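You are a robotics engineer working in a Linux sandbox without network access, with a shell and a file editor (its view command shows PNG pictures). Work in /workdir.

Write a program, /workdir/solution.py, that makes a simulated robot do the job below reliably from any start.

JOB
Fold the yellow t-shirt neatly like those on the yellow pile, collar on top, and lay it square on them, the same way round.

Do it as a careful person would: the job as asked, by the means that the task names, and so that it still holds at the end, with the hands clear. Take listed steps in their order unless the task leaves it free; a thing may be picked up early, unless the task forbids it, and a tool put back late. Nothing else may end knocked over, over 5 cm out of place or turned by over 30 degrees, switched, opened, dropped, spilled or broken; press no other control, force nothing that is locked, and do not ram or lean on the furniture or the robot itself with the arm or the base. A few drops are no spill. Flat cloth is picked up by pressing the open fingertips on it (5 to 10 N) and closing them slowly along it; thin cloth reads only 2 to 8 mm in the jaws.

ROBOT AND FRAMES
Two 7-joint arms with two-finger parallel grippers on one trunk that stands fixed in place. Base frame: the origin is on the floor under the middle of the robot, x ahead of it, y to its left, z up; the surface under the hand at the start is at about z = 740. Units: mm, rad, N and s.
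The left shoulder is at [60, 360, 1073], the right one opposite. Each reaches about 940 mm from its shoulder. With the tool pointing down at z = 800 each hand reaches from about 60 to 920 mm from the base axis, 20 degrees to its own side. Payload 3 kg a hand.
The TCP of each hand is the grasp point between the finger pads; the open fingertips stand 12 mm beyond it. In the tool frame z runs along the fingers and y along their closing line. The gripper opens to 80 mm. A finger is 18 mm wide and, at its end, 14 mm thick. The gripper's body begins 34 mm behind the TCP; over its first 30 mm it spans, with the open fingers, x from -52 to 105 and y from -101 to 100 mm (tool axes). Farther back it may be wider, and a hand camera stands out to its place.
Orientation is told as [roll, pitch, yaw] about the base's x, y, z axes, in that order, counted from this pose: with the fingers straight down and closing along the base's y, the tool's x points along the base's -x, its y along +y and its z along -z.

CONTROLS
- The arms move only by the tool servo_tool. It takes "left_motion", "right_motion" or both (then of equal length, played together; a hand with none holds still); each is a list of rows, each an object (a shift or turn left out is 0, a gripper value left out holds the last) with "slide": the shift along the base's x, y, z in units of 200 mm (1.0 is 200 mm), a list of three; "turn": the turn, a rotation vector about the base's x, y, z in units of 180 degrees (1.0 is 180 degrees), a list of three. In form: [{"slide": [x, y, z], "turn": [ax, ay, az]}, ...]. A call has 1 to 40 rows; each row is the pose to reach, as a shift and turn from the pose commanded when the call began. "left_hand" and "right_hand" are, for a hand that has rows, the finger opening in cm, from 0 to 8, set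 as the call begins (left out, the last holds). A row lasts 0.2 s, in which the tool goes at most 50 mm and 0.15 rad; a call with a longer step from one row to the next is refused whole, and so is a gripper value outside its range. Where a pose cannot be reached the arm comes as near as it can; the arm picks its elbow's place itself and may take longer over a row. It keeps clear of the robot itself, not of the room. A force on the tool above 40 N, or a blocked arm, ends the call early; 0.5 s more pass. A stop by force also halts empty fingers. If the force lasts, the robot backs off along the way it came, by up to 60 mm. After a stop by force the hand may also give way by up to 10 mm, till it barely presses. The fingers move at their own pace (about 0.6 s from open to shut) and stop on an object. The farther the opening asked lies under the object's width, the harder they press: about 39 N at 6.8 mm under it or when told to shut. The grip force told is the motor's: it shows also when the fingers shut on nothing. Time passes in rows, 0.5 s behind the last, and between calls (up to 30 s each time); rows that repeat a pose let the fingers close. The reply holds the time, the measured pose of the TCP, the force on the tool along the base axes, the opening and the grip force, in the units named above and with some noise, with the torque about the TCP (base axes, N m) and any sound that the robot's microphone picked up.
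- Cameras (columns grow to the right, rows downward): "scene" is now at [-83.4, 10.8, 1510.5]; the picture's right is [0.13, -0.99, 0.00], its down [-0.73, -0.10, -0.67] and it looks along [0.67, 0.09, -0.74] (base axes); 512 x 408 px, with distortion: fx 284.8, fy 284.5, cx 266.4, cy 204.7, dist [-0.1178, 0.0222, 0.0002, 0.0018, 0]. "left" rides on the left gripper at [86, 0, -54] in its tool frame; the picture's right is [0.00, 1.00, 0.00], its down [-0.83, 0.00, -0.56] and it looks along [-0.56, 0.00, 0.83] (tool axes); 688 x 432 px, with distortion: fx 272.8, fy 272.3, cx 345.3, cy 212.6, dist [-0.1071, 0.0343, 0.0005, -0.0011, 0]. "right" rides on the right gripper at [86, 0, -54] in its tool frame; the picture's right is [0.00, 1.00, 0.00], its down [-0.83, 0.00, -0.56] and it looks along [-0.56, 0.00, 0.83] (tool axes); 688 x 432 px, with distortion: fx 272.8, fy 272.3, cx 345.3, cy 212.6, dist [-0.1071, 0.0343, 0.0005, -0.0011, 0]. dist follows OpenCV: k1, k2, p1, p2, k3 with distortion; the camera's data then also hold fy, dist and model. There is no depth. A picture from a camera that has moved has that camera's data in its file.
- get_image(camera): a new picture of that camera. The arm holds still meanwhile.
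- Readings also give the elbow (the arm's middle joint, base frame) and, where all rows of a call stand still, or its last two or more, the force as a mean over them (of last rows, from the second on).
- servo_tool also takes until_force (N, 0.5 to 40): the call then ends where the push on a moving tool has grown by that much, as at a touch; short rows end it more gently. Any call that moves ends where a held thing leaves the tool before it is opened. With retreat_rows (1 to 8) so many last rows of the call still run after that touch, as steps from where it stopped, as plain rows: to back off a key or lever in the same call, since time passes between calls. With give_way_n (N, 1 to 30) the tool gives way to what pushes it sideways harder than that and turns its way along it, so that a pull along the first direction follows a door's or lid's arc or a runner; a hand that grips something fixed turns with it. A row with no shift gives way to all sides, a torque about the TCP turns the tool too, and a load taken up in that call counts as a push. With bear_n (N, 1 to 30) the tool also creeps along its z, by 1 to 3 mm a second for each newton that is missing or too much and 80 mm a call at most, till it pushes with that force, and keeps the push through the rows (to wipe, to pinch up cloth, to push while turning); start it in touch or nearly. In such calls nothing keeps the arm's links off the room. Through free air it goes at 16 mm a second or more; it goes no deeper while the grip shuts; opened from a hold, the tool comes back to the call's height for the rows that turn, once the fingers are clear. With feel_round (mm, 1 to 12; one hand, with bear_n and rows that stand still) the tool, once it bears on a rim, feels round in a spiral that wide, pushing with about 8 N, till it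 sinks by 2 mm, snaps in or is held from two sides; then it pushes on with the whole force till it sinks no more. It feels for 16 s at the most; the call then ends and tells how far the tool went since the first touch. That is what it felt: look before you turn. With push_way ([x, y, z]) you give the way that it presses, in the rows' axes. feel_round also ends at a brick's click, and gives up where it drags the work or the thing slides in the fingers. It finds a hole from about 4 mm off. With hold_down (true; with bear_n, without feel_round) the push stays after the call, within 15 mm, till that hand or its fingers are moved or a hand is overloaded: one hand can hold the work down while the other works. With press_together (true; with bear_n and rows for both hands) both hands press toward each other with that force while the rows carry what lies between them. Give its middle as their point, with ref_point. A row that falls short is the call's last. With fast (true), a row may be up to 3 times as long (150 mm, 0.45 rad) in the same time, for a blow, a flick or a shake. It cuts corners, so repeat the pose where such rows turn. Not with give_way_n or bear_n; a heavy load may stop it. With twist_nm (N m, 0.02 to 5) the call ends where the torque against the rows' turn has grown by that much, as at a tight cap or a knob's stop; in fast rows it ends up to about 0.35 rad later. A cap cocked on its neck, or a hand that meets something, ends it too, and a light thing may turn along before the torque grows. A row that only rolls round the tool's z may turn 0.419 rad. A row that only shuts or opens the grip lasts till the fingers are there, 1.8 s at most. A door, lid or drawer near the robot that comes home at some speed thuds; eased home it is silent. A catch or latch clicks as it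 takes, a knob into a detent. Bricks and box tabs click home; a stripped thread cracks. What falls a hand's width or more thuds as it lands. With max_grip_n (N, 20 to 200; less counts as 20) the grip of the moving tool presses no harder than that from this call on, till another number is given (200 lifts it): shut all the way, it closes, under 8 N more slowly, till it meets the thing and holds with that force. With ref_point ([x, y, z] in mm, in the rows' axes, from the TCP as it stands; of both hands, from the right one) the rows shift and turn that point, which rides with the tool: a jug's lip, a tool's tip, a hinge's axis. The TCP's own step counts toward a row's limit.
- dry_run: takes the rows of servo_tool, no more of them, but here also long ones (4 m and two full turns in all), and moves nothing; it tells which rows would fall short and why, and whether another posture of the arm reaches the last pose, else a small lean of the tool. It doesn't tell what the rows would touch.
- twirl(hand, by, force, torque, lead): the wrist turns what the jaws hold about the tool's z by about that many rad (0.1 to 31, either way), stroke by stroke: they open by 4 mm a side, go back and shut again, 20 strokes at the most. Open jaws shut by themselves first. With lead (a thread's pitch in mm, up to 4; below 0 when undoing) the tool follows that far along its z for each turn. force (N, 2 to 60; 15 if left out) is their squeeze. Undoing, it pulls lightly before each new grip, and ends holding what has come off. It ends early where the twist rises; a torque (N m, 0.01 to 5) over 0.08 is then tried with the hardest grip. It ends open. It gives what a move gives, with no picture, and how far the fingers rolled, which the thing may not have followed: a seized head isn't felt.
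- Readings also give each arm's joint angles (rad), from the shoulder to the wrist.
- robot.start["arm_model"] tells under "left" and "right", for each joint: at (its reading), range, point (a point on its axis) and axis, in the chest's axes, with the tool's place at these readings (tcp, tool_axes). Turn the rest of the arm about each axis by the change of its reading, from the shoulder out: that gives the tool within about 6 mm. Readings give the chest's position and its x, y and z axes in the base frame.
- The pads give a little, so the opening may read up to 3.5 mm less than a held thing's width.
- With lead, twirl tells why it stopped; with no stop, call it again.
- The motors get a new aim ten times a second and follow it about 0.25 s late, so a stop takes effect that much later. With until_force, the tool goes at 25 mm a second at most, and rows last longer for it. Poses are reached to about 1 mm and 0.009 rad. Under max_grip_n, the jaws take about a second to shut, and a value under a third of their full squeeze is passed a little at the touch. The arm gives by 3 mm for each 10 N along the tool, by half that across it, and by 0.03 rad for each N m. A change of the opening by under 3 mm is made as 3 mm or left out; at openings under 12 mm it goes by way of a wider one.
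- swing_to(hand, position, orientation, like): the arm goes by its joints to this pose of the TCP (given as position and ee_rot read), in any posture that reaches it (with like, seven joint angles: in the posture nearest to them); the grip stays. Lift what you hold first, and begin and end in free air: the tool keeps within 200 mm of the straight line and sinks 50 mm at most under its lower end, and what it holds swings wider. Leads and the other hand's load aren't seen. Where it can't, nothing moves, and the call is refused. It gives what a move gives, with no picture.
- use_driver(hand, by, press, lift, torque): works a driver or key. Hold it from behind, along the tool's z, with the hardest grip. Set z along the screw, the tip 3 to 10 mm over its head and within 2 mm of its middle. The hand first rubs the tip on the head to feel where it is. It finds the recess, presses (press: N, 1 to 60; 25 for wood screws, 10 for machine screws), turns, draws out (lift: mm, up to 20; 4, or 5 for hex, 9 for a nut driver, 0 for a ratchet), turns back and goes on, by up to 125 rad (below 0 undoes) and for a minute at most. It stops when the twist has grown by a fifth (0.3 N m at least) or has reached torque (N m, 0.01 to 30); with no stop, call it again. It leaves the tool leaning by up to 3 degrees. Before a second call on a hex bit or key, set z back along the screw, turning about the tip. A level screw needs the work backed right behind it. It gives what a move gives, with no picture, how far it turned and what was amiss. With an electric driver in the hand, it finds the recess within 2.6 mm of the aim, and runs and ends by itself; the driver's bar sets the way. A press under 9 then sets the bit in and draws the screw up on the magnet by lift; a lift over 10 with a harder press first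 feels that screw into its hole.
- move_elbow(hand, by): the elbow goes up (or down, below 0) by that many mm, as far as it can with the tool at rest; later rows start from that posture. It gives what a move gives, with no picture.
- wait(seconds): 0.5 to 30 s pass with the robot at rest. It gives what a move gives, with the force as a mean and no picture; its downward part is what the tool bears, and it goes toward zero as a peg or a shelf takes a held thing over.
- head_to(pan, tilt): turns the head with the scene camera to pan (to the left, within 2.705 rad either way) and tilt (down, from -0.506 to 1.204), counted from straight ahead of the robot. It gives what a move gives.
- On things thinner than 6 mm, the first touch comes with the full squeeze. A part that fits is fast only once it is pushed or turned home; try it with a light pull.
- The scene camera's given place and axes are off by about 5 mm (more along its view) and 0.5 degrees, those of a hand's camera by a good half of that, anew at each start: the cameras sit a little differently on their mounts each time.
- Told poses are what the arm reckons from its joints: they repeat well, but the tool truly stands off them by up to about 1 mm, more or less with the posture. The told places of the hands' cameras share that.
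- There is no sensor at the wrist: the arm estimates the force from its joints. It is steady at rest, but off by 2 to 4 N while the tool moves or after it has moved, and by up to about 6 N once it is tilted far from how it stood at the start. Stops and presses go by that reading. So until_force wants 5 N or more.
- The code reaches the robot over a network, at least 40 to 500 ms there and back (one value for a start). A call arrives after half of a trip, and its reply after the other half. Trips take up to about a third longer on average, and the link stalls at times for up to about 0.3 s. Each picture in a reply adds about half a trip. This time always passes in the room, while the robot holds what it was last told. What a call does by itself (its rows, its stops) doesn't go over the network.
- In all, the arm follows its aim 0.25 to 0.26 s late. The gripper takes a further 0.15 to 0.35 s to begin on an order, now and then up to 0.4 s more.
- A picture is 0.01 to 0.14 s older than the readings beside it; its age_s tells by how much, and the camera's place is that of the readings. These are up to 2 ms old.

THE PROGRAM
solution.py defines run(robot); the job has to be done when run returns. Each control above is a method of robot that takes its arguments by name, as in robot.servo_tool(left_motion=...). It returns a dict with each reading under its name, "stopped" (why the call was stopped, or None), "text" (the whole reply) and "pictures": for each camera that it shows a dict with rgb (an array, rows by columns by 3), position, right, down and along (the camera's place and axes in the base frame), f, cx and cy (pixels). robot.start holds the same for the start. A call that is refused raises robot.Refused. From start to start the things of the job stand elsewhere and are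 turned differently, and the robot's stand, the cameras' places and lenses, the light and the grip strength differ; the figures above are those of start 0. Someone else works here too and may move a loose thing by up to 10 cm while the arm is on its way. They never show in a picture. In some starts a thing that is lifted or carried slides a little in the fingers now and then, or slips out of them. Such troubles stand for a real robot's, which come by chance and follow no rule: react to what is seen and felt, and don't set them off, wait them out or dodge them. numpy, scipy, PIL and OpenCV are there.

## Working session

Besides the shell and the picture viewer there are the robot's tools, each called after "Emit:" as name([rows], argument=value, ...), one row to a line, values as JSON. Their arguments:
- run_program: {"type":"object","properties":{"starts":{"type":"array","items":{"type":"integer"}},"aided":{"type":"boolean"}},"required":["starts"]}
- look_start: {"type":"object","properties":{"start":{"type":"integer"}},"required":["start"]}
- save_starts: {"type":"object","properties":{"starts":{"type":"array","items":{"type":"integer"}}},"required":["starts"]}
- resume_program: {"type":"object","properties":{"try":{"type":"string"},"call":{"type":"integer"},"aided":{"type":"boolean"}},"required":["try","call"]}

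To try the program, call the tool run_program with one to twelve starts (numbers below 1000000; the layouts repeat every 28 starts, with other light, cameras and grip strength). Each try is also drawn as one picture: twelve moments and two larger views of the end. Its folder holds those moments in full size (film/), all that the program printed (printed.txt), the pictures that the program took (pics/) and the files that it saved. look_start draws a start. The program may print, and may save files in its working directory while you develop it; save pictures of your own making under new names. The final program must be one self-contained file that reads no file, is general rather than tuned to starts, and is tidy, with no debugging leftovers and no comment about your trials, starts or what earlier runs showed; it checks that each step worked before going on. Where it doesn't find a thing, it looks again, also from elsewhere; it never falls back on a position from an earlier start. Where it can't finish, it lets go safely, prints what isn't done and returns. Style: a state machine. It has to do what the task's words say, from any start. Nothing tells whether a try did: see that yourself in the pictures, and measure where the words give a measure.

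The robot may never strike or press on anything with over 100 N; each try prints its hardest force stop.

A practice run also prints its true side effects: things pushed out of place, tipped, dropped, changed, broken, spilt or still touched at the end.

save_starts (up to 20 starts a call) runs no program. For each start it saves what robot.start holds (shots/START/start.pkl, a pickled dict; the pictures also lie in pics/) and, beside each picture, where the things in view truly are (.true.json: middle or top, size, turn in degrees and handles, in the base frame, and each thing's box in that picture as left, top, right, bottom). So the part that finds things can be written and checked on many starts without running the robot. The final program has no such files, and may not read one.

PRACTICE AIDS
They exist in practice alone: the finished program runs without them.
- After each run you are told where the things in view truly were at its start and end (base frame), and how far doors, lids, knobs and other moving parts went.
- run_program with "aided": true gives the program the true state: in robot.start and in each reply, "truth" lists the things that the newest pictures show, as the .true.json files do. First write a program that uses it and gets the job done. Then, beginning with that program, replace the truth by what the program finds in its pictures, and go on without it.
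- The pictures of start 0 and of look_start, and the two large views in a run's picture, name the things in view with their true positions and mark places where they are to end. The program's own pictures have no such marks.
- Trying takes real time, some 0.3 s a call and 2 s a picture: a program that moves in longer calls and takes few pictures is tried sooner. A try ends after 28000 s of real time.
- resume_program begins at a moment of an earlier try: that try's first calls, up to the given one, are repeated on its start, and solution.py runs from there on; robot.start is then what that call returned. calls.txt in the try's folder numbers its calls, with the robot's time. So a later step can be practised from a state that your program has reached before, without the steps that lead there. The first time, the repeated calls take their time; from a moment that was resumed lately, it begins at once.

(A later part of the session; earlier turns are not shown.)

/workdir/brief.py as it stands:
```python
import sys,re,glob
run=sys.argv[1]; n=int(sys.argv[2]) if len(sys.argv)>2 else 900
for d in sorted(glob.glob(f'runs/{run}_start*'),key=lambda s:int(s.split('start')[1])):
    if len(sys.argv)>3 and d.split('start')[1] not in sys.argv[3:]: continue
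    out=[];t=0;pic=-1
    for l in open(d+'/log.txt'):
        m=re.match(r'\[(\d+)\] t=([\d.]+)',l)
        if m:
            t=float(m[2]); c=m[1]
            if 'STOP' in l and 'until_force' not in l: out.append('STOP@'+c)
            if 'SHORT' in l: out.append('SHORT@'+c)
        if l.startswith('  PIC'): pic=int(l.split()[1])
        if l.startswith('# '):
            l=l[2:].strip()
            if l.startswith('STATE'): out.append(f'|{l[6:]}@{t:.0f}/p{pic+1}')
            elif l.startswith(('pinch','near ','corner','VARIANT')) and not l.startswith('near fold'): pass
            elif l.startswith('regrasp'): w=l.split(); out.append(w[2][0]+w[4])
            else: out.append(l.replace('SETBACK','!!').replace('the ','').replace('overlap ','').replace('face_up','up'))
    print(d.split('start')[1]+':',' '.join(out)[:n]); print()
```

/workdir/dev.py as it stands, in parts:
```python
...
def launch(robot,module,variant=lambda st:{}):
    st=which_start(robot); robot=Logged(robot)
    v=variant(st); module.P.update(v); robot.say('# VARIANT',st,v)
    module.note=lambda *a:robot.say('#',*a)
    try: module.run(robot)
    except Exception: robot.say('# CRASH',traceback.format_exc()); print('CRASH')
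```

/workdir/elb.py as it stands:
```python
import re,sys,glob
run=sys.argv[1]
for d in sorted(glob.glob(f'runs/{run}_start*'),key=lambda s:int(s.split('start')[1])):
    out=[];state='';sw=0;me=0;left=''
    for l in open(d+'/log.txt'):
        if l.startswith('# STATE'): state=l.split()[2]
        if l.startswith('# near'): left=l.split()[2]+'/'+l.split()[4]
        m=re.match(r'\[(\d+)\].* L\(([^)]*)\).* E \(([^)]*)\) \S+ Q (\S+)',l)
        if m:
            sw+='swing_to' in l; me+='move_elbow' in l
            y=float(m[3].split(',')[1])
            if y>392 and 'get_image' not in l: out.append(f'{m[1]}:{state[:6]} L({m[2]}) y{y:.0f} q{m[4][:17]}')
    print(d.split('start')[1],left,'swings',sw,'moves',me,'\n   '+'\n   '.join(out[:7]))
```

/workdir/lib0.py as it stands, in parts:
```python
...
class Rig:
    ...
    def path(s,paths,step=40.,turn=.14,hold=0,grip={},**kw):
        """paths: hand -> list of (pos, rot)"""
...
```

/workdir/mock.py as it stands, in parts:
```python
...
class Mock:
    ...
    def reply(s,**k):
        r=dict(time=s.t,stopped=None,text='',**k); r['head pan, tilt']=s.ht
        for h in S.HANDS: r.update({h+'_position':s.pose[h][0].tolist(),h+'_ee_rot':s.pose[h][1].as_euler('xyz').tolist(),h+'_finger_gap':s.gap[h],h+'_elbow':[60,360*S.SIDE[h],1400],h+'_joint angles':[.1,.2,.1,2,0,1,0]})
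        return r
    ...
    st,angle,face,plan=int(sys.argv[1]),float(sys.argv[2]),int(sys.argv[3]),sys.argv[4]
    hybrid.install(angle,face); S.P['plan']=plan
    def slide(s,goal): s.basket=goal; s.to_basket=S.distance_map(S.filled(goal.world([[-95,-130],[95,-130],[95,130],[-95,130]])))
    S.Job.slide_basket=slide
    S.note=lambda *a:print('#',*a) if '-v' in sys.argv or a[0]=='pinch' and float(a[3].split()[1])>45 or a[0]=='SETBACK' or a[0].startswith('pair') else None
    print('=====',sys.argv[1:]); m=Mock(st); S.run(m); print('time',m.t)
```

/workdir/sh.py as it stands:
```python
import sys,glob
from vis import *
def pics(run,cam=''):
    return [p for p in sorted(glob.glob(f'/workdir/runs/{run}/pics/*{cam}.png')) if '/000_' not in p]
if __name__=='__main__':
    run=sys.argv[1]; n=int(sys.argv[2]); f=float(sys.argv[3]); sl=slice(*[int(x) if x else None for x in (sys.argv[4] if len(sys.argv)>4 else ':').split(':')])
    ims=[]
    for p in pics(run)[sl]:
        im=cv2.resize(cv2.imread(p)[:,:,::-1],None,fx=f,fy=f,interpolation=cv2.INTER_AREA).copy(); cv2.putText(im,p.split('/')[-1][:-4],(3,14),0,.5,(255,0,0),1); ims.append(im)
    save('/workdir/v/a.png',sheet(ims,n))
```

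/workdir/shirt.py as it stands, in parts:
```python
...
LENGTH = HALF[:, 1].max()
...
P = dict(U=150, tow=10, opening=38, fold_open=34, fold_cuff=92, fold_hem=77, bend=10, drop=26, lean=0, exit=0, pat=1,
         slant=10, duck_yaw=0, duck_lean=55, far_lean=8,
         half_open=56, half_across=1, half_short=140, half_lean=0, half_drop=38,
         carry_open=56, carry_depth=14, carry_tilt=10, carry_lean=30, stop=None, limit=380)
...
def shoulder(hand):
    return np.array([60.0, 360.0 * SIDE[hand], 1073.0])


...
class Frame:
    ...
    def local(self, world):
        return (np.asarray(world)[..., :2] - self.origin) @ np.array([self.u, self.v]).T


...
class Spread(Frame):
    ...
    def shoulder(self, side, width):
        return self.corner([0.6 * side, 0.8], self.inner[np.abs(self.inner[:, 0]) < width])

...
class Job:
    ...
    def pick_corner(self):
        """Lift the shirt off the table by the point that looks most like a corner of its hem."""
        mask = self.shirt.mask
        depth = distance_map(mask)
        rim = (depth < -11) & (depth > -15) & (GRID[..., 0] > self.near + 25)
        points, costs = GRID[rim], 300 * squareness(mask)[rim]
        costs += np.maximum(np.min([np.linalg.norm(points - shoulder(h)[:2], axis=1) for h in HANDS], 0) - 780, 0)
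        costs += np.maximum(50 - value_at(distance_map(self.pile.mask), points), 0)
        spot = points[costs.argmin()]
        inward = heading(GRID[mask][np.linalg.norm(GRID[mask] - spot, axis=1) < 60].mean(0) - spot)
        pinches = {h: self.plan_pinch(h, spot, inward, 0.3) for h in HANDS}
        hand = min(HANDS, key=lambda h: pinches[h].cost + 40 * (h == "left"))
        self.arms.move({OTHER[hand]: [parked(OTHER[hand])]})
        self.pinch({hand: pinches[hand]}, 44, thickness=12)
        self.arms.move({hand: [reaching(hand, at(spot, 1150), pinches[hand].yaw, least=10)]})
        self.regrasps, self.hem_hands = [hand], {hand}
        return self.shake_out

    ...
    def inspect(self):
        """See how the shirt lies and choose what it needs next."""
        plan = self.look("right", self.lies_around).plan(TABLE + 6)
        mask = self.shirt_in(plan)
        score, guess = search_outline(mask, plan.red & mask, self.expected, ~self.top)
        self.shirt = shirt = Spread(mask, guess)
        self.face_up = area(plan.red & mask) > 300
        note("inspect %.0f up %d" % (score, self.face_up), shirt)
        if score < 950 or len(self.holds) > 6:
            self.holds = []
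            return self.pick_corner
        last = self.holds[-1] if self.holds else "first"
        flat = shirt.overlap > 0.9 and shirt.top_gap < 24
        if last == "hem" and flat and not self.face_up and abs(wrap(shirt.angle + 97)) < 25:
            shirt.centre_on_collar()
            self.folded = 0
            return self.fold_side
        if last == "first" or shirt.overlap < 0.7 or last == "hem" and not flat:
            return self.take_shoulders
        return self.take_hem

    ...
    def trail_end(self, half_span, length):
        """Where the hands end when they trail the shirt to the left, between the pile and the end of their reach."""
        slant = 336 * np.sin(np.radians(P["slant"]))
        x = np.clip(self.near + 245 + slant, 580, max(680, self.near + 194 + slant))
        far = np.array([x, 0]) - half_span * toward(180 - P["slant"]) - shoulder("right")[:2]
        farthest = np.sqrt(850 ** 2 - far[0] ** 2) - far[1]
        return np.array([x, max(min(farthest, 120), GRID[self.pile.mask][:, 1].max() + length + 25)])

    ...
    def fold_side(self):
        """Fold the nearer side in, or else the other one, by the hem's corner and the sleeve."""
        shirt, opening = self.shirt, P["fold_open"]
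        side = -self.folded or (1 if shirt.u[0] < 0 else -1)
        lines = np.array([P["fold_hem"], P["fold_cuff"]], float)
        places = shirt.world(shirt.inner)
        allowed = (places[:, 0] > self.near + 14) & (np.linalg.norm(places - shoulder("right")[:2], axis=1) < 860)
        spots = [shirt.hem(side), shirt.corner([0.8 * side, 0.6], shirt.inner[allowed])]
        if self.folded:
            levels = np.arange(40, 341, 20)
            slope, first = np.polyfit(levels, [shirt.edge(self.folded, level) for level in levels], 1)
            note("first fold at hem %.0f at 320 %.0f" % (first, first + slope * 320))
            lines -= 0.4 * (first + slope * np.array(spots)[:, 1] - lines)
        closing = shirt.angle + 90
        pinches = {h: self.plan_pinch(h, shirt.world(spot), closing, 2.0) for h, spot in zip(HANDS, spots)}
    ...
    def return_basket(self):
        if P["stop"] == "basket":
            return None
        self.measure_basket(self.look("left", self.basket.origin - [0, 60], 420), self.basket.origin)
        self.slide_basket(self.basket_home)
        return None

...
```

View /workdir/v/a.png

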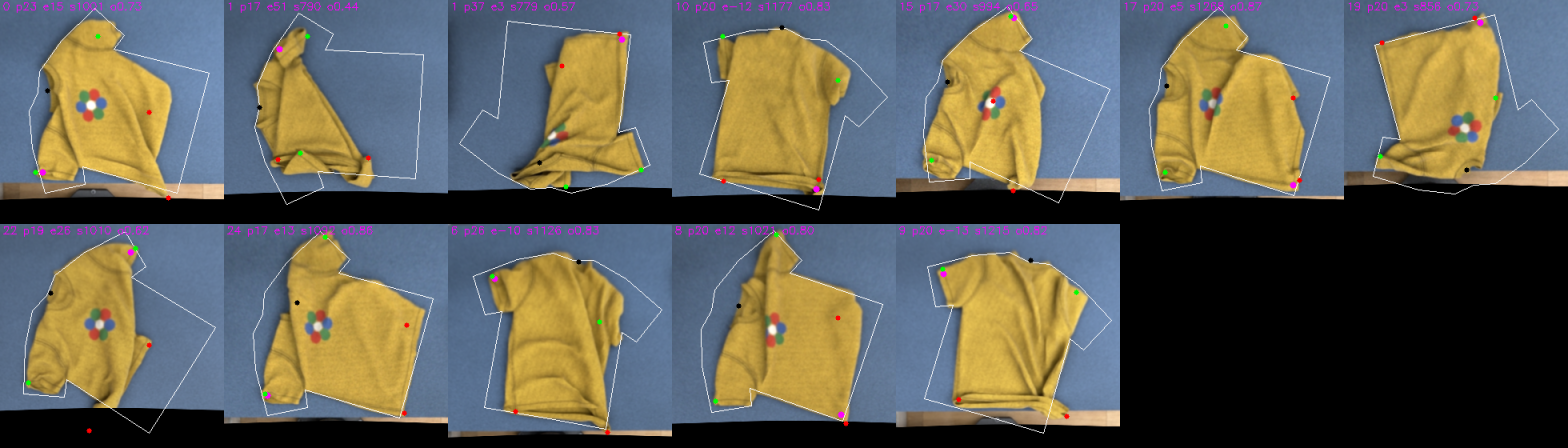

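```bash
cd /workdir && python - <<'E'
s=open('shirt.py').read()
def sub(old,new):
    global s
    assert s.count(old)==1,old
    s=s.replace(old,new)
sub('''        self.regrasps, self.hem_hands = [hand], {hand}
''','''        self.regrasps = [hand] if self.shirt.local(spot)[1] < LENGTH / 2 else []
        self.hem_hands = set(self.regrasps)
''')
sub('''        if score < 950 or len(self.holds) > 6:
            self.holds = []
            return self.pick_corner
        last = self.holds[-1] if self.holds else "first"
''','''        last = self.holds[-1] if self.holds else "first"
        between = np.linalg.norm(shirt.shoulder(1, P["U"]) - shirt.shoulder(-1, P["U"]))
        if score < (800 if last == "first" else 1000) or between < 190 or len(self.holds) > 6:
            self.holds = []
            return self.pick_corner
''')
open('shirt.py','w').write(s)
m=open('mock.py').read()
m=m.replace("h+'_finger_gap':s.gap[h],","h+'_finger_gap':s.gap[h],h+'_wrist_force':[0,0,8],").replace("or a[0].startswith('pair')","or a[0].startswith('pair') or a[0]=='lean'").replace("S.P['plan']=plan","S.P.update(lean=35,drop=42,exit=25,half_lean=50,half_drop=70,half_across=int(plan=='A'))")
open('mock.py','w').write(m)
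E
for a in "0 80 1 A" "22 80 1 B" "16 80 1 B" "6 0 1 A"; do python mock.py $a 2>&1 | tail -22; done
```

```text
===== ['0', '80', '1', 'A']
# pair cost 85 room 35
# pair cost 481 room 278
# pinch right [ 833. -191.] cost 47 yaw 120 pitch 10 end 200
# pair cost 51 room 109
# lean left 32
# lean right 32
# pinch left [823.  43.] cost 82 yaw -60 pitch -18 end -60
# pinch right [ 903. -258.] cost 171 yaw 195 pitch 26 end 195
# lean left 35
# lean right 35
# lean right 47
time 331.00000000000006
===== ['22', '80', '1', 'B']
# pair cost 110 room 41
# pinch right [517. 168.] cost 48 yaw -40 pitch 18 end 60
# pair cost 413 room 277
# pair cost 16 room 97
# lean left 32
# lean right 32
# lean left 35
# lean right 35
# lean right 50
time 325.5999999999999
===== ['16', '80', '1', 'B']
# pair cost 130 room 33
# pair cost 608 room 279
# pinch left [883.  93.] cost 115 yaw -195 pitch 30 end -108
# pinch right [ 883. -191.] cost 93 yaw 150 pitch 30 end 222
# pair cost 45 room 115
# lean left 32
# lean right 32
# pinch left [823.  21.] cost 122 yaw -45 pitch -18 end -45
# pinch right [ 903. -280.] cost 144 yaw 150 pitch 30 end 150
# lean left 35
# lean right 35
# lean right 50
time 334.8
===== ['6', '0', '1', 'A']
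# pair cost 6 room 280
# pair cost 26 room 277
# lean left 32
# lean right 32
# lean left 35
# lean right 35
# lean right 47
time 267.8
```

```bash
cd /workdir && for s in 9 24; do grep -A60 -m1 "STATE fold_side" runs/011_start$s/log.txt | grep "pinch\|# side\|hand=0.0" | sed 's/ E .*//; s/real=[0-9]*//' | cut -c1-150 | head -9; done; python - <<'E'
import re,glob
for d in sorted(glob.glob('/workdir/runs/011_start*')):
    P=[]
    for l in open(d+'/log.txt'):
        m=re.match(r'\[(\d+)\].*bear_n=8 (\w+_hand=0.0 ?)+ *L\(([^)]*)\) g(\S+) .* R\(([^)]*)\) g(\S+)',l)
        if m: P.append(('%s'%m[4] if 'left_hand' in l else '')+'/'+('%s'%m[6] if 'right_hand' in l else ''))
    print(d[-7:],' '.join(P))
E
```

```text
# side 1 [[194.0, 320.0], [140.0, 18.0]] [86. 70.]
# pinch right [ 463. -208.] cost 2 yaw 84 pitch -2 end 84
# pinch left [550.  86.] cost 2 yaw -96 pitch -2 end -96
[131] t=269.4   bear_n=8 right_hand=0.0 left_hand=0.0 L(550,86,755) g3.5 F(2,1,8) R(463,-208,757) g3.8 F(1,0,8)
# side -1 [[-222.0, 316.0], [-133.0, 50.0]] [91. 73.]
# pinch right [ 867. -242.] cost 44 yaw 54 pitch -18 end 54
# pinch left [806.  32.] cost 44 yaw -66 pitch -14 end -66
[142] t=291.6   bear_n=8 right_hand=0.0 left_hand=0.0 L(807,30,759) g3.8 F(2,-0,9) R(869,-240,756) g3.2 F(-1,1,7)
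# pinch right [691.  70.] cost 3 yaw -7 pitch -2 end -7
# side -1 [[-202.0, 322.0], [-144.0, 19.0]] [86. 70.]
# pinch left [418. 141.] cost 2 yaw -98 pitch -2 end -98
# pinch right [ 433. -167.] cost 2 yaw 82 pitch -2 end 82
[93] t=194.3   bear_n=8 left_hand=0.0 right_hand=0.0 L(420,140,755) g2.7 F(1,-0,8) R(434,-166,755) g2.4 F(-1,0,8)
# side 1 [[223.0, 318.0], [138.0, 14.0]] [82. 61.]
# pinch left [830.  76.] cost 55 yaw -67 pitch -18 end -67
# pinch right [ 709. -215.] cost 2 yaw 83 pitch -2 end 83
[104] t=222.5   bear_n=8 left_hand=0.0 right_hand=0.0 L(833,74,757) g3.7 F(-1,-2,9) R(710,-214,755) g3.1 F(-2,2,8)
# pinch right [ 575. -201.] cost 3 yaw -5 pitch -2 end -5
_start0 2.2/ /3.6 3.8/ 4.7/4.7 4.3/4.7 4.8/4.6
_start1 2.5/ /3.9 /2.3 /3.9
start10 2.6/ 4.0/4.0 4.0/2.6 4.0/4.3 /6.6 /9.6
start15 2.4/ 2.6/3.6 3.6/3.4 3.8/2.9 4.3/3.8 /5.0 /3.4
start17 2.4/ 3.2/3.2 3.2/3.6 3.2/3.2 3.6/3.2 /9.6 /5.2
start18 
start19 /2.4 /0.0 /0.0 /0.0 /0.0
start22 2.5/ 2.9/4.1
start24 2.4/ /3.1 3.4/ 2.7/2.4 3.7/3.1 /4.1 /7.1
_start6 2.4/ 2.9/2.6 4.0/5.5 3.3/3.7 /2.6 /8.8
_start8 2.3/ 2.9/2.9 3.2/3.0 3.0/4.4 3.0/5.7 /4.4 /4.2
_start9 2.6/ 2.6/2.6 3.2/3.8 /3.5 3.5/ 3.5/3.8 3.8/3.2 /7.2 /5.8
```

```bash
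cd /workdir && sed -i 's/x = np.clip(self.near + 245 + slant, 580/x = np.clip(self.near + 228 + slant, 580/; s/axis=1) < 860)/axis=1) < 835)/' shirt.py && python - <<'E'
s=open('/workdir/shirt.py').read()
s=s.replace('''        if P["stop"] == "basket":
            return None
''','')
open('/workdir/shirt.py','w').write(s)
E
cat > solution.py <<'E'
import sys
sys.path.insert(0,'/workdir')
import shirt,dev
A=dict(drop=26,lean=0,exit=0,carry_lean=0); B=dict(drop=42,lean=35,exit=25,carry_lean=30)
a=dict(half_across=1,half_lean=50,half_drop=70,half_short=115); b=dict(half_across=1,half_lean=0,half_drop=38,half_short=140)
c=dict(half_across=0,half_open=50,half_lean=35,half_drop=55,half_short=55)
V={2:{**B,**a},3:{**A,**a},4:{**B,**b},5:{**A,**c},7:{**B,**a},11:{**B,**c},12:{**A,**b},13:{**B,**b},14:{**B,**c},16:{**B,**a},18:{**A,**a},22:{**A,**b}}
def run(robot):
    dev.launch(robot,shirt,lambda st:dict(V[st],limit=350,stop='return_basket'))
E
python mock.py 0 80 1 A | tail -8
```

```text
# lean left 32
# lean right 32
# pinch left [823.  43.] cost 82 yaw -60 pitch -18 end -60
# pinch right [ 887. -267.] cost 124 yaw 135 pitch 30 end 135
# lean left 35
# lean right 35
# lean right 47
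time 327.20000000000005
```

Emit:
run_program(starts=[2,3,4,5,7,11,12,13,14,16,18,22], aided=true)

```text
start 2: the program ran to its end; ended at 323 s after 138 calls; force stops 0; side effects: none; picture: runs/014_start2/film.png
truly, at the start (base frame, mm): yellow t-shirt middle [698.0, 123.0, 778.0], its own corners (two of the hem, then the upper outer ends) [[682.0, 90.0, 746.0], [678.0, 149.0, 746.0], [649.0, 202.0, 746.0], [749.0, 91.0, 746.0]], the middle of its top edge [698.0, 167.0, 792.0], 19% lying open; felt basket middle [690.0, 132.0, 770.0], turned -76.0 degrees
truly, at the end (base frame, mm): yellow t-shirt middle [592.0, -658.0, 793.0], its own corners (two of the hem, then the upper outer ends) [[603.0, -576.0, 783.0], [641.0, -686.0, 783.0], [735.0, -688.0, 749.0], [705.0, -588.0, 773.0]], the middle of its top edge [637.0, -628.0, 783.0], 32% lying open; folded yellow t-shirt middle [592.0, -649.0, 771.0], turned -62.0 degrees; folded yellow t-shirt middle [594.0, -661.0, 750.0], turned -65.0 degrees; felt basket middle [691.0, 366.0, 770.0], turned -90.0 degrees

start 3: the program ran to its end; ended at 360 s after 170 calls; force stops 0; side effects: none; picture: runs/014_start3/film.png
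truly, at the start (base frame, mm): yellow t-shirt middle [664.0, 99.0, 778.0], its own corners (two of the hem, then the upper outer ends) [[645.0, 67.0, 746.0], [646.0, 126.0, 746.0], [622.0, 182.0, 746.0], [711.0, 62.0, 746.0]], the middle of its top edge [667.0, 143.0, 792.0], 19% lying open; felt basket middle [656.0, 108.0, 770.0], turned -81.0 degrees
truly, at the end (base frame, mm): yellow t-shirt middle [671.0, -44.0, 749.0], its own corners (two of the hem, then the upper outer ends) [[656.0, 127.0, 752.0], [688.0, 81.0, 751.0], [691.0, -153.0, 754.0], [711.0, -138.0, 749.0]], the middle of its top edge [668.0, -238.0, 742.0], 47% lying open; felt basket middle [655.0, 361.0, 770.0], turned -90.0 degrees

start 4: the program ran to its end; ended at 381 s after 154 calls; force stops 0; side effects: none; picture: runs/014_start4/film.png
truly, at the start (base frame, mm): yellow t-shirt middle [704.0, 139.0, 778.0], its own corners (two of the hem, then the upper outer ends) [[677.0, 114.0, 746.0], [694.0, 171.0, 746.0], [686.0, 231.0, 746.0], [741.0, 92.0, 746.0]], the middle of its top edge [719.0, 181.0, 792.0], 19% lying open; felt basket middle [699.0, 150.0, 770.0], turned -96.0 degrees
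truly, at the end (base frame, mm): yellow t-shirt middle [598.0, -536.0, 792.0], its own corners (two of the hem, then the upper outer ends) [[643.0, -496.0, 789.0], [603.0, -594.0, 787.0], [696.0, -655.0, 761.0], [712.0, -467.0, 746.0]], the middle of its top edge [678.0, -605.0, 783.0], 32% lying open; folded yellow t-shirt middle [613.0, -541.0, 771.0], turned -107.0 degrees; folded yellow t-shirt middle [608.0, -549.0, 750.0], turned -110.0 degrees; felt basket middle [698.0, 396.0, 770.0], turned -90.0 degrees

start 5: the program ran to its end; ended at 376 s after 148 calls; force stops 0; side effects: none; picture: runs/014_start5/film.png
truly, at the start (base frame, mm): yellow t-shirt middle [698.0, 141.0, 778.0], its own corners (two of the hem, then the upper outer ends) [[692.0, 104.0, 746.0], [670.0, 159.0, 746.0], [627.0, 202.0, 746.0], [756.0, 125.0, 746.0]], the middle of its top edge [684.0, 183.0, 792.0], 18% lying open; felt basket middle [687.0, 146.0, 770.0], turned -59.0 degrees
truly, at the end (base frame, mm): yellow t-shirt middle [600.0, -690.0, 790.0], its own corners (two of the hem, then the upper outer ends) [[559.0, -622.0, 783.0], [589.0, -683.0, 799.0], [693.0, -815.0, 746.0], [663.0, -583.0, 741.0]], the middle of its top edge [727.0, -711.0, 746.0], 36% lying open; folded yellow t-shirt middle [593.0, -690.0, 771.0], turned -97.0 degrees; folded yellow t-shirt middle [590.0, -704.0, 750.0], turned -99.0 degrees; felt basket middle [689.0, 360.0, 770.0], turned -90.0 degrees

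start 7: the program ran to its end; ended at 375 s after 164 calls; force stops 0; side effects: none; picture: runs/014_start7/film.png
truly, at the start (base frame, mm): yellow t-shirt middle [571.0, 102.0, 778.0], its own corners (two of the hem, then the upper outer ends) [[546.0, 74.0, 746.0], [558.0, 133.0, 746.0], [544.0, 191.0, 746.0], [611.0, 58.0, 746.0]], the middle of its top edge [582.0, 145.0, 792.0], 19% lying open; felt basket middle [564.0, 113.0, 770.0], turned -91.0 degrees
truly, at the end (base frame, mm): yellow t-shirt middle [536.0, -75.0, 749.0], its own corners (two of the hem, then the upper outer ends) [[536.0, 111.0, 771.0], [694.0, 109.0, 742.0], [689.0, -229.0, 742.0], [415.0, -185.0, 747.0]], the middle of its top edge [505.0, -254.0, 748.0], 69% lying open; felt basket middle [562.0, 368.0, 770.0], turned -90.0 degrees

start 11: the program ran to its end; ended at 374 s after 183 calls; force stops 0; side effects: none; picture: runs/014_start11/film.png
truly, at the start (base frame, mm): yellow t-shirt middle [700.0, 119.0, 778.0], its own corners (two of the hem, then the upper outer ends) [[667.0, 102.0, 746.0], [699.0, 152.0, 746.0], [708.0, 212.0, 746.0], [722.0, 63.0, 746.0]], the middle of its top edge [726.0, 155.0, 792.0], 19% lying open; felt basket middle [698.0, 131.0, 770.0], turned -113.0 degrees
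truly, at the end (base frame, mm): yellow t-shirt middle [562.0, -26.0, 746.0], its own corners (two of the hem, then the upper outer ends) [[736.0, 65.0, 742.0], [755.0, -184.0, 742.0], [395.0, -194.0, 749.0], [556.0, 130.0, 765.0]], the middle of its top edge [390.0, 0.0, 742.0], 80% lying open; felt basket middle [699.0, 366.0, 770.0], turned -90.0 degrees

start 12: the program ran to its end; ended at 318 s after 139 calls; force stops 0; side effects: none; picture: runs/014_start12/film.png
truly, at the start (base frame, mm): yellow t-shirt middle [548.0, 305.0, 778.0], its own corners (two of the hem, then the upper outer ends) [[531.0, 272.0, 746.0], [528.0, 331.0, 746.0], [500.0, 385.0, 746.0], [598.0, 272.0, 746.0]], the middle of its top edge [548.0, 349.0, 792.0], 19% lying open; felt basket middle [539.0, 313.0, 770.0], turned -77.0 degrees
truly, at the end (base frame, mm): yellow t-shirt middle [420.0, -401.0, 792.0], its own corners (two of the hem, then the upper outer ends) [[487.0, -404.0, 787.0], [456.0, -453.0, 784.0], [447.0, -486.0, 784.0], [499.0, -391.0, 786.0]], the middle of its top edge [518.0, -460.0, 783.0], 25% lying open; folded yellow t-shirt middle [472.0, -418.0, 771.0], turned -119.0 degrees; folded yellow t-shirt middle [465.0, -420.0, 750.0], turned -122.0 degrees; felt basket middle [539.0, 396.0, 770.0], turned -90.0 degrees

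start 13: the program ran to its end; ended at 366 s after 161 calls; force stops 0; side effects: none; picture: runs/014_start13/film.png
truly, at the start (base frame, mm): yellow t-shirt middle [499.0, 96.0, 778.0], its own corners (two of the hem, then the upper outer ends) [[464.0, 83.0, 746.0], [502.0, 129.0, 746.0], [517.0, 187.0, 746.0], [514.0, 38.0, 746.0]], the middle of its top edge [529.0, 129.0, 792.0], 18% lying open; felt basket middle [498.0, 108.0, 770.0], turned -119.0 degrees
truly, at the end (base frame, mm): yellow t-shirt middle [571.0, -126.0, 754.0], its own corners (two of the hem, then the upper outer ends) [[547.0, -116.0, 780.0], [589.0, -136.0, 774.0], [523.0, -166.0, 755.0], [611.0, -174.0, 752.0]], the middle of its top edge [550.0, -255.0, 742.0], 29% lying open; felt basket middle [498.0, 366.0, 770.0], turned -90.0 degrees

start 14: the program ran to its end; ended at 357 s after 178 calls; force stops 0; side effects: painting tee is still touched; picture: runs/014_start14/film.png
truly, at the start (base frame, mm): yellow t-shirt middle [689.0, 100.0, 778.0], its own corners (two of the hem, then the upper outer ends) [[659.0, 78.0, 746.0], [683.0, 132.0, 746.0], [683.0, 193.0, 746.0], [719.0, 48.0, 746.0]], the middle of its top edge [709.0, 139.0, 792.0], 19% lying open; felt basket middle [685.0, 111.0, 770.0], turned -104.0 degrees
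truly, at the end (base frame, mm): yellow t-shirt middle [545.0, -64.0, 1176.0], its own corners (two of the hem, then the upper outer ends) [[561.0, -261.0, 1300.0], [544.0, -214.0, 1039.0], [517.0, 59.0, 1119.0], [589.0, -53.0, 1041.0]], the middle of its top edge [542.0, 80.0, 1261.0], 23% lying open

start 16: the program ran to its end; ended at 176 s after 101 calls; force stops 0; side effects: painting tee is still touched; picture: runs/014_start16/film.png
truly, at the start (base frame, mm): yellow t-shirt middle [704.0, 103.0, 778.0], its own corners (two of the hem, then the upper outer ends) [[685.0, 71.0, 746.0], [685.0, 130.0, 746.0], [661.0, 186.0, 746.0], [752.0, 67.0, 746.0]], the middle of its top edge [707.0, 147.0, 792.0], 18% lying open; felt basket middle [696.0, 112.0, 770.0], turned -81.0 degrees
truly, at the end (base frame, mm): yellow t-shirt middle [571.0, -182.0, 1080.0], its own corners (two of the hem, then the upper outer ends) [[555.0, -218.0, 1321.0], [587.0, -237.0, 1071.0], [571.0, -145.0, 857.0], [566.0, -223.0, 1025.0]], the middle of its top edge [577.0, -199.0, 922.0], 10% lying open

start 18: the program ran to its end; ended at 368 s after 143 calls; force stops 0; side effects: none; picture: runs/014_start18/film.png
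truly, at the start (base frame, mm): yellow t-shirt middle [696.0, 236.0, 778.0], its own corners (two of the hem, then the upper outer ends) [[679.0, 203.0, 746.0], [676.0, 263.0, 746.0], [649.0, 316.0, 746.0], [746.0, 203.0, 746.0]], the middle of its top edge [697.0, 280.0, 792.0], 19% lying open
truly, at the end (base frame, mm): yellow t-shirt middle [557.0, -494.0, 793.0], its own corners (two of the hem, then the upper outer ends) [[605.0, -446.0, 783.0], [592.0, -544.0, 786.0], [678.0, -567.0, 760.0], [666.0, -393.0, 796.0]], the middle of its top edge [637.0, -442.0, 783.0], 31% lying open; folded yellow t-shirt middle [572.0, -474.0, 771.0], turned -82.0 degrees; folded yellow t-shirt middle [574.0, -478.0, 750.0], turned -84.0 degrees; felt basket middle [688.0, 400.0, 770.0], turned -90.0 degrees

start 22: the program ran to its end; ended at 374 s after 144 calls; force stops 0; side effects: none; picture: runs/014_start22/film.png
truly, at the start (base frame, mm): yellow t-shirt middle [513.0, 163.0, 778.0], its own corners (two of the hem, then the upper outer ends) [[488.0, 136.0, 746.0], [502.0, 194.0, 746.0], [490.0, 253.0, 746.0], [552.0, 117.0, 746.0]], the middle of its top edge [526.0, 205.0, 792.0], 18% lying open; felt basket middle [508.0, 174.0, 770.0], turned -93.0 degrees
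truly, at the end (base frame, mm): yellow t-shirt middle [404.0, -553.0, 795.0], its own corners (two of the hem, then the upper outer ends) [[453.0, -523.0, 791.0], [442.0, -606.0, 790.0], [551.0, -626.0, 784.0], [452.0, -501.0, 788.0]], the middle of its top edge [504.0, -555.0, 783.0], 30% lying open; folded yellow t-shirt middle [429.0, -556.0, 771.0], turned -91.0 degrees; folded yellow t-shirt middle [428.0, -566.0, 750.0], turned -94.0 degrees; felt basket middle [509.0, 364.0, 770.0], turned -90.0 degrees
```

```bash
cd /workdir && sed -i "s/l.startswith(('pinch','near ','corner','VARIANT'))/l.startswith(('pinch','near ','corner','VARIANT','basket','pair','shoulders','hem hand','pile'))/; s/out.append(f'|{l\[6:\]}@{t:.0f}\/p{pic+1}')/out.append(f'|{l[6:]}@{t:.0f}\/p{pic+1}' if 'shake' not in l else '.')/" brief.py && python brief.py 014 2000; python elb.py 014
```

```text
2: |survey@0/p0 |pick_up@5/p3 . r336 . |make_room@31/p6 . l438 . r445 |find_corner@74/p14 span 202 -> 336 |inspect@112/p17 inspect 955 up 1 Spread(427,-272 a66.6 ov0.54 top18 hem [-132.  182.] [210. 282.] cuff [-162.  361.] [220. 306.] area 71) |take_shoulders@115/p18 span 278 -> 341 |inspect@141/p19 inspect 1313 up 0 Spread(770,-23 a-167.5 ov0.88 top56 hem [-124.   29.] [141.  15.] cuff [-169.  342.] [218. 311.] area 117) |take_hem@144/p20 span 254 -> 308 |inspect@171/p21 inspect 1551 up 0 Spread(657,125 a-97.7 ov0.96 top7 hem [-138.   20.] [150.  10.] cuff [-188.  342.] [169. 348.] area 135) collar tips [[-66.0, 419.0], [30.0, 415.0]] |fold_side@178/p22 side 1 [[148.0, 2.0], [183.0, 341.0]] [77. 92.] lean left 32 lean right 32 edges [147, 145, 191, 165, 91, 96, 98, 96] |fold_side@212/p24 first fold at hem 91 at 320 97 side -1 [[-131.0, 26.0], [-166.0, 348.0]] [71. 90.] lean left 35 lean right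 35 edges [90, 99, 99, 100, 81, 84, 86, 84] strip Block(644,-74 a-94.7 185x425 out4 fill0.97) |fold_in_half@249/p26 lean right 47 packet Block(635,-167 a-95.9 181x234 out3 fill0.96) collar half 236 |stack@267/p27 result Block(590,-651 a27.7 199x238 out15 fill0.89) result Block(588,-651 a26.0 198x241 out16 fill0.89)

3: |survey@0/p0 |pick_up@6/p3 . r221 . |make_room@35/p6 . l452 STOP@35 !! cloth slipped out of right hand |recover@66/p11 . . r428 . . l459 . r413 . l424 |find_corner@140/p29 span 256 -> 338 |inspect@176/p32 inspect 1344 up 0 Spread(542,161 a-85.2 ov0.92 top29 hem [-147.   35.] [141.  14.] cuff [-218.  272.] [187. 353.] area 123) |take_shoulders@179/p33 span 280 -> 335 |inspect@204/p34 inspect 1404 up 1 Spread(785,-69 a172.5 ov0.93 top34 hem [-138.   14.] [120.  33.] cuff [-226.  328.] [141. 349.] area 124) |take_hem@208/p35 span 249 -> 304 |inspect@236/p36 inspect 1557 up 1 Spread(649,123 a-103.4 ov0.96 top13 hem [-145.    4.] [121.  27.] cuff [-192.  333.] [177. 337.] area 130) |take_hem@243/p37 span 244 -> 311 |inspect@284/p38 inspect 1488 up 0 Spread(661,154 a-92.3 ov0.92 top20 hem [-146.   43.] [150.  28.] cuff [-180.  327.] [220. 307.] area 122) collar tips [[-60.0, 407.0], [22.0, 403.0]] |fold_side@291/p39 side 1 [[150.0, 21.0], [233.0, 297.0]] [77. 92.] lean left 0 lean right 0 edges [132, 134, 171, 127, 84, 98, 101, 99] |fold_side@329/p41 first fold at hem 89 at 320 101 side -1 [[-131.0, 46.0], [-160.0, 333.0]] [71. 88.] lean left 0 lean right 0 edges [82, 100, 101, 97, 72, 90, 93, 89] strip Block(667,-53 a-89.6 192x388 out13 fill0.95)

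4: |survey@0/p0 |pick_up@5/p3 . r274 . |make_room@30/p6 . l407 . r479 |find_corner@75/p14 span 227 -> 315 |inspect@113/p17 inspect 1511 up 0 Spread(445,-46 a-1.9 ov0.93 top23 hem [-126.   15.] [145.  23.] cuff [-207.  331.] [172. 311.] area 126) |take_shoulders@116/p18 span 278 -> 340 |inspect@144/p19 inspect 1461 up 1 Spread(823,-47 a-178.2 ov0.95 top29 hem [-152.   18.] [136.  16.] cuff [-221.  302.] [185. 353.] area 130) |take_hem@147/p20 span 277 -> 323 |inspect@180/p21 inspect 1559 up 1 Spread(700,62 a-102.0 ov0.96 top3 hem [-145.    4.] [123.  10.] cuff [-177.  336.] [186. 342.] area 134) |take_hem@186/p22 span 248 -> 317 |inspect@227/p23 inspect 1550 up 0 Spread(680,76 a-94.8 ov0.95 top2 hem [-130.   14.] [148.  11.] cuff [-221.  318.] [179. 333.] area 136) collar tips [[-37.0, 424.0], [60.0, 416.0]] |fold_side@233/p24 side 1 [[152.0, 17.0], [170.0, 340.0]] [77. 92.] lean left 32 lean right 32 edges [139, 148, 234, 154, 95, 107, 112, 108] |fold_side@266/p26 first fold at hem 96 at 320 112 side -1 [[-120.0, 8.0], [-225.0, 311.0]] [69. 84.] lean left 35 lean right 35 edges [79, 79, 82, 80, 89, 102, 108, 102] strip Block(651,-120 a-98.2 182x434 out4 fill0.97) |fold_in_half@301/p28 lean right 0 packet Block(636,-209 a-98.7 187x247 out1 fill0.95) collar half 250 |stack@325/p29 result Block(603,-538 a-7.0 199x256 out12 fill0.91) result Block(600,-536 a-7.0 204x243 out13 fill0.93)

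5: |survey@0/p0 |pick_up@6/p3 . r209 . |make_room@38/p6 . l364 . r367 . l423 |find_corner@101/p17 span 259 -> 339 |inspect@141/p20 inspect 1385 up 1 Spread(492,-239 a67.5 ov0.85 top15 hem [-127.   11.] [84. 35.] cuff [-221.  316.] [231. 296.] area 122) |take_shoulders@145/p21 span 285 -> 332 |inspect@172/p22 inspect 1523 up 0 Spread(784,-34 a-175.6 ov0.95 top2 hem [-140.   10.] [133.  -3.] cuff [-225.  311.] [231. 307.] area 143) |take_hem@175/p23 span 262 -> 324 |inspect@206/p24 inspect 1543 up 0 Spread(646,114 a-94.9 ov0.94 top4 hem [-142.    8.] [148.  -9.] cuff [-168.  359.] [191. 333.] area 141) collar tips [[-46.0, 420.0], [57.0, 416.0]] |fold_side@214/p25 side 1 [[147.0, -7.0], [184.0, 339.0]] [77. 92.] lean left 0 lean right 0 edges [148, 149, 191, 176, 96, 98, 96, 96] |fold_side@249/p27 first fold at hem 97 at 320 96 side -1 [[-131.0, 5.0], [-166.0, 358.0]] [69. 90.] lean left 0 lean right 0 edges [87, 98, 101, 101, 81, 84, 84, 83] strip Block(632,-83 a-94.5 185x434 out4 fill0.96) |fold_in_half@287/p29 lean right 35 packet Block(622,-164 a-94.0 183x267 out8 fill0.95) collar half 269 |stack@313/p30 result Block(596,-691 a-5.4 187x285 out20 fill0.93) result Block(595,-691 a-5.9 195x279 out17 fill0.92)

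7: |survey@0/p0 |pick_up@5/p3 . r237 . |make_room@33/p6 . l419 . r436 |find_corner@74/p14 span 268 -> 339 |inspect@111/p17 inspect 1364 up 1 Spread(516,-225 a72.6 ov0.88 top45 hem [-139.   -6.] [115.  13.] cuff [-203.  302.] [219. 296.] area 123) |take_shoulders@115/p18 SHORT@62 !! a hand fell short of its goal |recover@122/p18 |inspect@131/p19 inspect 1244 up 1 Spread(519,-226 a73.0 ov0.88 top45 hem [-139.   -4.] [114.  13.] cuff [-203.  305.] [220. 296.] area 123) |take_shoulders@133/p20 span 288 -> 362 |inspect@159/p21 inspect 1580 up 0 Spread(772,-29 a-178.0 ov0.95 top3 hem [-144.   26.] [151.   4.] cuff [-189.  337.] [213. 322.] area 141) |take_hem@164/p22 span 286 -> 336 |inspect@190/p23 inspect 1575 up 0 Spread(566,151 a-90.5 ov0.95 top12 hem [-124.   20.] [150.   2.] cuff [-185.  344.] [180. 333.] area 131) collar tips [[-66.0, 410.0], [37.0, 411.0]] |fold_side@196/p24 side 1 [[146.0, -5.0], [189.0, 326.0]] [77. 92.] lean left 32 lean right 32 edges [139, 151, 181, 163, 89, 97, 97, 95] |fold_side@229/p26 first fold at hem 92 at 320 97 side -1 [[-125.0, 25.0], [-169.0, 351.0]] [71. 90.] lean left 35 lean right 35 edges [91, 103, 101, 99, 83, 89, 87, 85] strip Block(576,-50 a-87.8 190x422 out12 fill0.97) |fold_in_half@263/p28 SHORT@118 !! a hand fell short of its goal |recover@267/p28 |inspect@273/p29 inspect 818 up 0 Spread(278,-97 a9.3 ov0.49 top18 hem [-216.  252.] [179. 203.] cuff [-188.  388.] [196. 355.] area 78) |take_shoulders@274/p30 span 286 -> 320 |inspect@297/p31 inspect 1237 up 1 Spread(511,149 a-86.6 ov0.89 top23 hem [-141.   12.] [102.   6.] cuff [-208.  318.] [106. 397.] area 118) |take_hem@300/p32 span 221 -> 300 |inspect@339/p33 inspect 1473 up 0 Spread(584,147 a-104.4 ov0.93 top14 hem [-129.   16.] [131.  23.] cuff [-179.  332.] [151. 353.] area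 118) collar tips [[-63.0, 403.0], [73.0, 388.0]] |fold_side@345/p34 side 1 [[130.0, 24.0], [146.0, 354.0]] [77. 92.] lean left 32 lean right 32 edges [139, 148, 200, 121, 96, 110, 117, 118]

11: |survey@0/p0 |pick_up@5/p3 . r252 . |make_room@32/p6 . l423 . r411 . l421 |find_corner@91/p17 span 231 -> 326 |inspect@126/p20 inspect 1322 up 0 Spread(392,-50 a-6.3 ov0.94 top14 hem [-119.   14.] [147.  21.] cuff [-169.  329.] [151. 361.] area 121) |take_shoulders@129/p21 span 224 -> 272 |inspect@157/p22 inspect 1332 up 1 Spread(792,-55 a169.3 ov0.86 top38 hem [-144.   26.] [91. 74.] cuff [-205.  328.] [112. 330.] area 110) |take_hem@161/p23 span 228 -> 286 |inspect@190/p24 inspect 1174 up 1 Spread(635,161 a-101.0 ov0.81 top27 hem [-147.   39.] [140.  61.] cuff [-137.  333.] [158. 294.] area 101) |take_shoulders@197/p25 span 179 -> 244 |inspect@237/p26 inspect 1208 up 0 Spread(726,87 a-144.5 ov0.83 top82 hem [-131.   13.] [130.  49.] cuff [-198.  289.] [152. 259.] area 107) |pick_corner@240/p27 . l474 . r453 . l402 . r417 |find_corner@308/p39 span 190 -> 290 |inspect@345/p42 inspect 1095 up 0 Spread(350,-144 a14.5 ov0.73 top39 hem [-154.   63.] [64. 39.] cuff [-145.  279.] [119. 366.] area 90) |take_shoulders@348/p43 span 181 -> 322

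12: |survey@0/p0 |pick_up@6/p3 . r341 . |make_room@35/p6 . l435 . r451 |find_corner@71/p14 span 247 -> 340 |inspect@109/p17 inspect 1245 up 1 Spread(490,-268 a68.3 ov0.71 top30 hem [-148.   46.] [178. 240.] cuff [-214.  304.] [225. 310.] area 99) |take_shoulders@112/p18 span 285 -> 343 |inspect@139/p19 inspect 1276 up 0 Spread(758,-40 a-175.9 ov0.88 top56 hem [-129.   18.] [149.  23.] cuff [-216.  334.] [229. 310.] area 125) |take_hem@143/p20 span 269 -> 322 |inspect@172/p21 inspect 1575 up 0 Spread(595,137 a-100.5 ov0.95 top0 hem [-144.    7.] [147.   8.] cuff [-189.  344.] [184. 345.] area 140) collar tips [[-52.0, 417.0], [47.0, 417.0]] |fold_side@179/p22 side 1 [[143.0, 6.0], [184.0, 343.0]] [77. 92.] lean left 0 lean right 0 edges [150, 147, 197, 175, 91, 95, 95, 96] |fold_side@212/p24 first fold at hem 93 at 320 95 side -1 [[-137.0, 12.0], [-179.0, 348.0]] [71. 91.] lean left 0 lean right 0 edges [84, 92, 96, 98, 80, 83, 83, 81] strip Block(562,-63 a-98.3 177x432 out6 fill0.98) |fold_in_half@245/p26 lean right 0 packet Block(547,-156 a-100.9 179x231 out2 fill0.96) collar half 236 |stack@266/p27 result Block(444,-412 a-29.7 171x239 out4 fill0.97) result Block(444,-413 a-30.2 171x235 out7 fill0.98)

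13: |survey@0/p0 |pick_up@6/p3 . r232 . |make_room@33/p6 . l381 . . r396 . l378 |find_corner@109/p20 span 191 -> 277 |inspect@148/p23 inspect 951 up 0 Spread(366,77 a-30.9 ov0.56 top12 hem [ 8. 77.] [192. 167.] cuff [-142.  380.] [129. 364.] area 78) |take_shoulders@151/p24 span 253 -> 369 |inspect@176/p25 inspect 1229 up 1 Spread(762,-69 a-176.2 ov0.88 top59 hem [-139.   13.] [140.  15.] cuff [-154.  328.] [218. 319.] area 117) |take_hem@181/p26 span 268 -> 321 |inspect@210/p27 inspect 1569 up 1 Spread(590,130 a-100.2 ov0.96 top0 hem [-147.    2.] [140.   8.] cuff [-218.  319.] [182. 340.] area 138) |take_hem@218/p28 span 262 -> 325 |inspect@260/p29 inspect 1578 up 0 Spread(604,143 a-98.0 ov0.94 top3 hem [-140.    8.] [144.  -4.] cuff [-230.  319.] [228. 311.] area 147) collar tips [[-48.0, 420.0], [56.0, 416.0]] |fold_side@267/p30 side 1 [[142.0, -3.0], [225.0, 313.0]] [77. 92.] lean left 32 lean right 32 edges [150, 152, 240, 152, 85, 91, 93, 94] |fold_side@304/p32 first fold at hem 86 at 320 92 side -1 [[-130.0, 5.0], [-228.0, 311.0]] [73. 92.] lean left 35 lean right 35 edges [95, 102, 105, 102, 73, 79, 82, 82] strip Block(586,-48 a-98.1 182x429 out5 fill0.97) |fold_in_half@340/p34 lean right 0 packet Block(571,-145 a-100.8 184x228 out2 fill0.96) collar half 230

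14: |survey@0/p0 |pick_up@6/p3 . r208 . |make_room@38/p6 . . . l423 . r455 |find_corner@107/p20 STOP@61 !! cloth slipped out of left hand |recover@112/p20 . l449 . . . . . r433 |find_corner@190/p38 span 192 -> 263 |inspect@230/p41 inspect 1151 up 1 Spread(368,-144 a29.4 ov0.72 top18 hem [-148.  126.] [135. 172.] cuff [-130.  347.] [159. 369.] area 102) |take_shoulders@233/p42 span 248 -> 369 |inspect@261/p43 inspect 1200 up 0 Spread(560,-242 a93.3 ov0.89 top35 hem [-142.   11.] [130.  44.] cuff [-116.  387.] [173. 260.] area 116) |take_hem@265/p44 span 272 -> 329 |inspect@298/p45 inspect 1211 up 0 Spread(652,120 a-100.1 ov0.85 top44 hem [-145.   14.] [139.  14.] cuff [-104.  340.] [ 95. 348.] area 105) |pick_corner@306/p46 SHORT@159 . l413 . r421

16: |survey@0/p0 |pick_up@6/p3 . r332 . |make_room@30/p6 . l433 . r489 |find_corner@72/p14 SHORT@51 !! a hand fell short of its goal |recover@90/p16 . STOP@56 !! a move was stopped: stopped in row 11 (left hand): arm was blocked (forearm on something outside); commanded pose is now measured one |recover@99/p16 STOP@57 STOP@58 !! a move was stopped: stopped in row 1 (left hand): arm was blocked (forearm on something outside); commanded pose is now measured one |recover@102/p16 . l441 . r419 . l450 |find_corner@146/p25 SHORT@96 !! a hand fell short of its goal |recover@166/p27 . STOP@101 !! a move was stopped: stopped in row 11 (left hand): arm was blocked (forearm on something outside); commanded pose is now measured one

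18: |survey@0/p0 |pick_up@5/p3 . r337 . |make_room@34/p6 . l418 . r413 . l394 |find_corner@99/p17 span 258 -> 339 |inspect@143/p20 inspect 1328 up 1 Spread(453,-262 a63.6 ov0.82 top12 hem [-83.  39.] [132.  86.] cuff [-219.  327.] [218. 317.] area 113) |take_shoulders@146/p21 span 276 -> 337 |inspect@174/p22 inspect 1483 up 0 Spread(778,-44 a-177.1 ov0.94 top29 hem [-125.   17.] [144.  11.] cuff [-218.  314.] [222. 314.] area 131) |take_hem@178/p23 span 258 -> 311 |inspect@207/p24 inspect 1576 up 0 Spread(656,129 a-98.1 ov0.97 top5 hem [-138.   18.] [144.  10.] cuff [-186.  337.] [170. 347.] area 133) collar tips [[-66.0, 411.0], [37.0, 413.0]] |fold_side@213/p25 side 1 [[143.0, 4.0], [182.0, 341.0]] [77. 92.] lean left 0 lean right 0 edges [143, 145, 183, 157, 92, 95, 95, 94] |fold_side@247/p27 first fold at hem 96 at 320 94 side -1 [[-128.0, 23.0], [-168.0, 341.0]] [69. 91.] lean left 0 lean right 0 edges [70, 86, 90, 92, 88, 87, 87, 84] strip Block(633,-73 a-93.4 177x420 out6 fill0.97) |fold_in_half@289/p29 lean right 47 packet Block(625,-164 a-96.2 174x233 out4 fill0.98) collar half 234 |stack@312/p30 result Block(563,-484 a15.8 193x242 out8 fill0.88) result Block(563,-482 a16.8 192x246 out5 fill0.87)

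22: |survey@0/p0 |pick_up@6/p3 . r204 . |make_room@38/p6 . l417 . r450 |find_corner@89/p14 span 247 -> 340 |inspect@132/p17 inspect 1223 up 1 Spread(536,-249 a78.4 ov0.84 top70 hem [-136.    1.] [138.  22.] cuff [-184.  311.] [217. 291.] area 113) |take_shoulders@137/p18 span 288 -> 369 |inspect@168/p19 inspect 1249 up 0 Spread(760,-35 a-175.8 ov0.88 top58 hem [-141.   20.] [143.  10.] cuff [-232.  325.] [230. 317.] area 124) |take_hem@173/p20 span 274 -> 325 |inspect@209/p21 inspect 1542 up 0 Spread(583,139 a-95.8 ov0.96 top0 hem [-142.    7.] [150.  11.] cuff [-182.  338.] [163. 340.] area 135) collar tips [[-63.0, 422.0], [46.0, 423.0]] |fold_side@217/p22 side 1 [[151.0, 8.0], [167.0, 343.0]] [77. 92.] lean left 0 lean right 0 edges [145, 147, 181, 147, 90, 100, 98, 94] |fold_side@259/p24 first fold at hem 94 at 320 99 side -1 [[-130.0, 7.0], [-167.0, 338.0]] [70. 89.] lean left 0 lean right 0 edges [87, 91, 89, 93, 82, 90, 86, 84] strip Block(568,-64 a-94.6 179x429 out2 fill0.97) |fold_in_half@291/p26 lean right 0 packet Block(559,-154 a-95.8 175x240 out7 fill0.97) collar half 244 |stack@313/p27 result Block(416,-560 a-3.6 182x263 out12 fill0.90) result Block(414,-561 a-3.2 184x255 out12 fill0.90)

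2 362.0/470.0 swings 5 moves 1 
   
3 358.0/466.0 swings 5 moves 0 
   
4 410.0/520.0 swings 3 moves 2 
   
5 362.0/460.0 swings 4 moves 1 
   
7 262.0/468.0 swings 5 moves 2 
   
11 356.0/470.0 swings 5 moves 2 
   
12 238.0/598.0 swings 2 moves 4 
   
13 266.0/470.0 swings 12 moves 2 
   
14 358.0/466.0 swings 1 moves 1 
   
16 464.0/472.0 swings 3 moves 3 
   56:shake_ L(599,-23,1113) y449 q-0.80,0.68,1.51,2
   57:recove L(601,-26,1119) y458 q-0.81,0.73,1.49,2
   58:recove L(598,-28,1122) y459 q-0.81,0.73,1.50,2
   101:shake_ L(586,19,1121) y445 q-1.03,0.52,1.70,2
18 360.0/568.0 swings 1 moves 1 
   
22 266.0/470.0 swings 9 moves 1 
   
```

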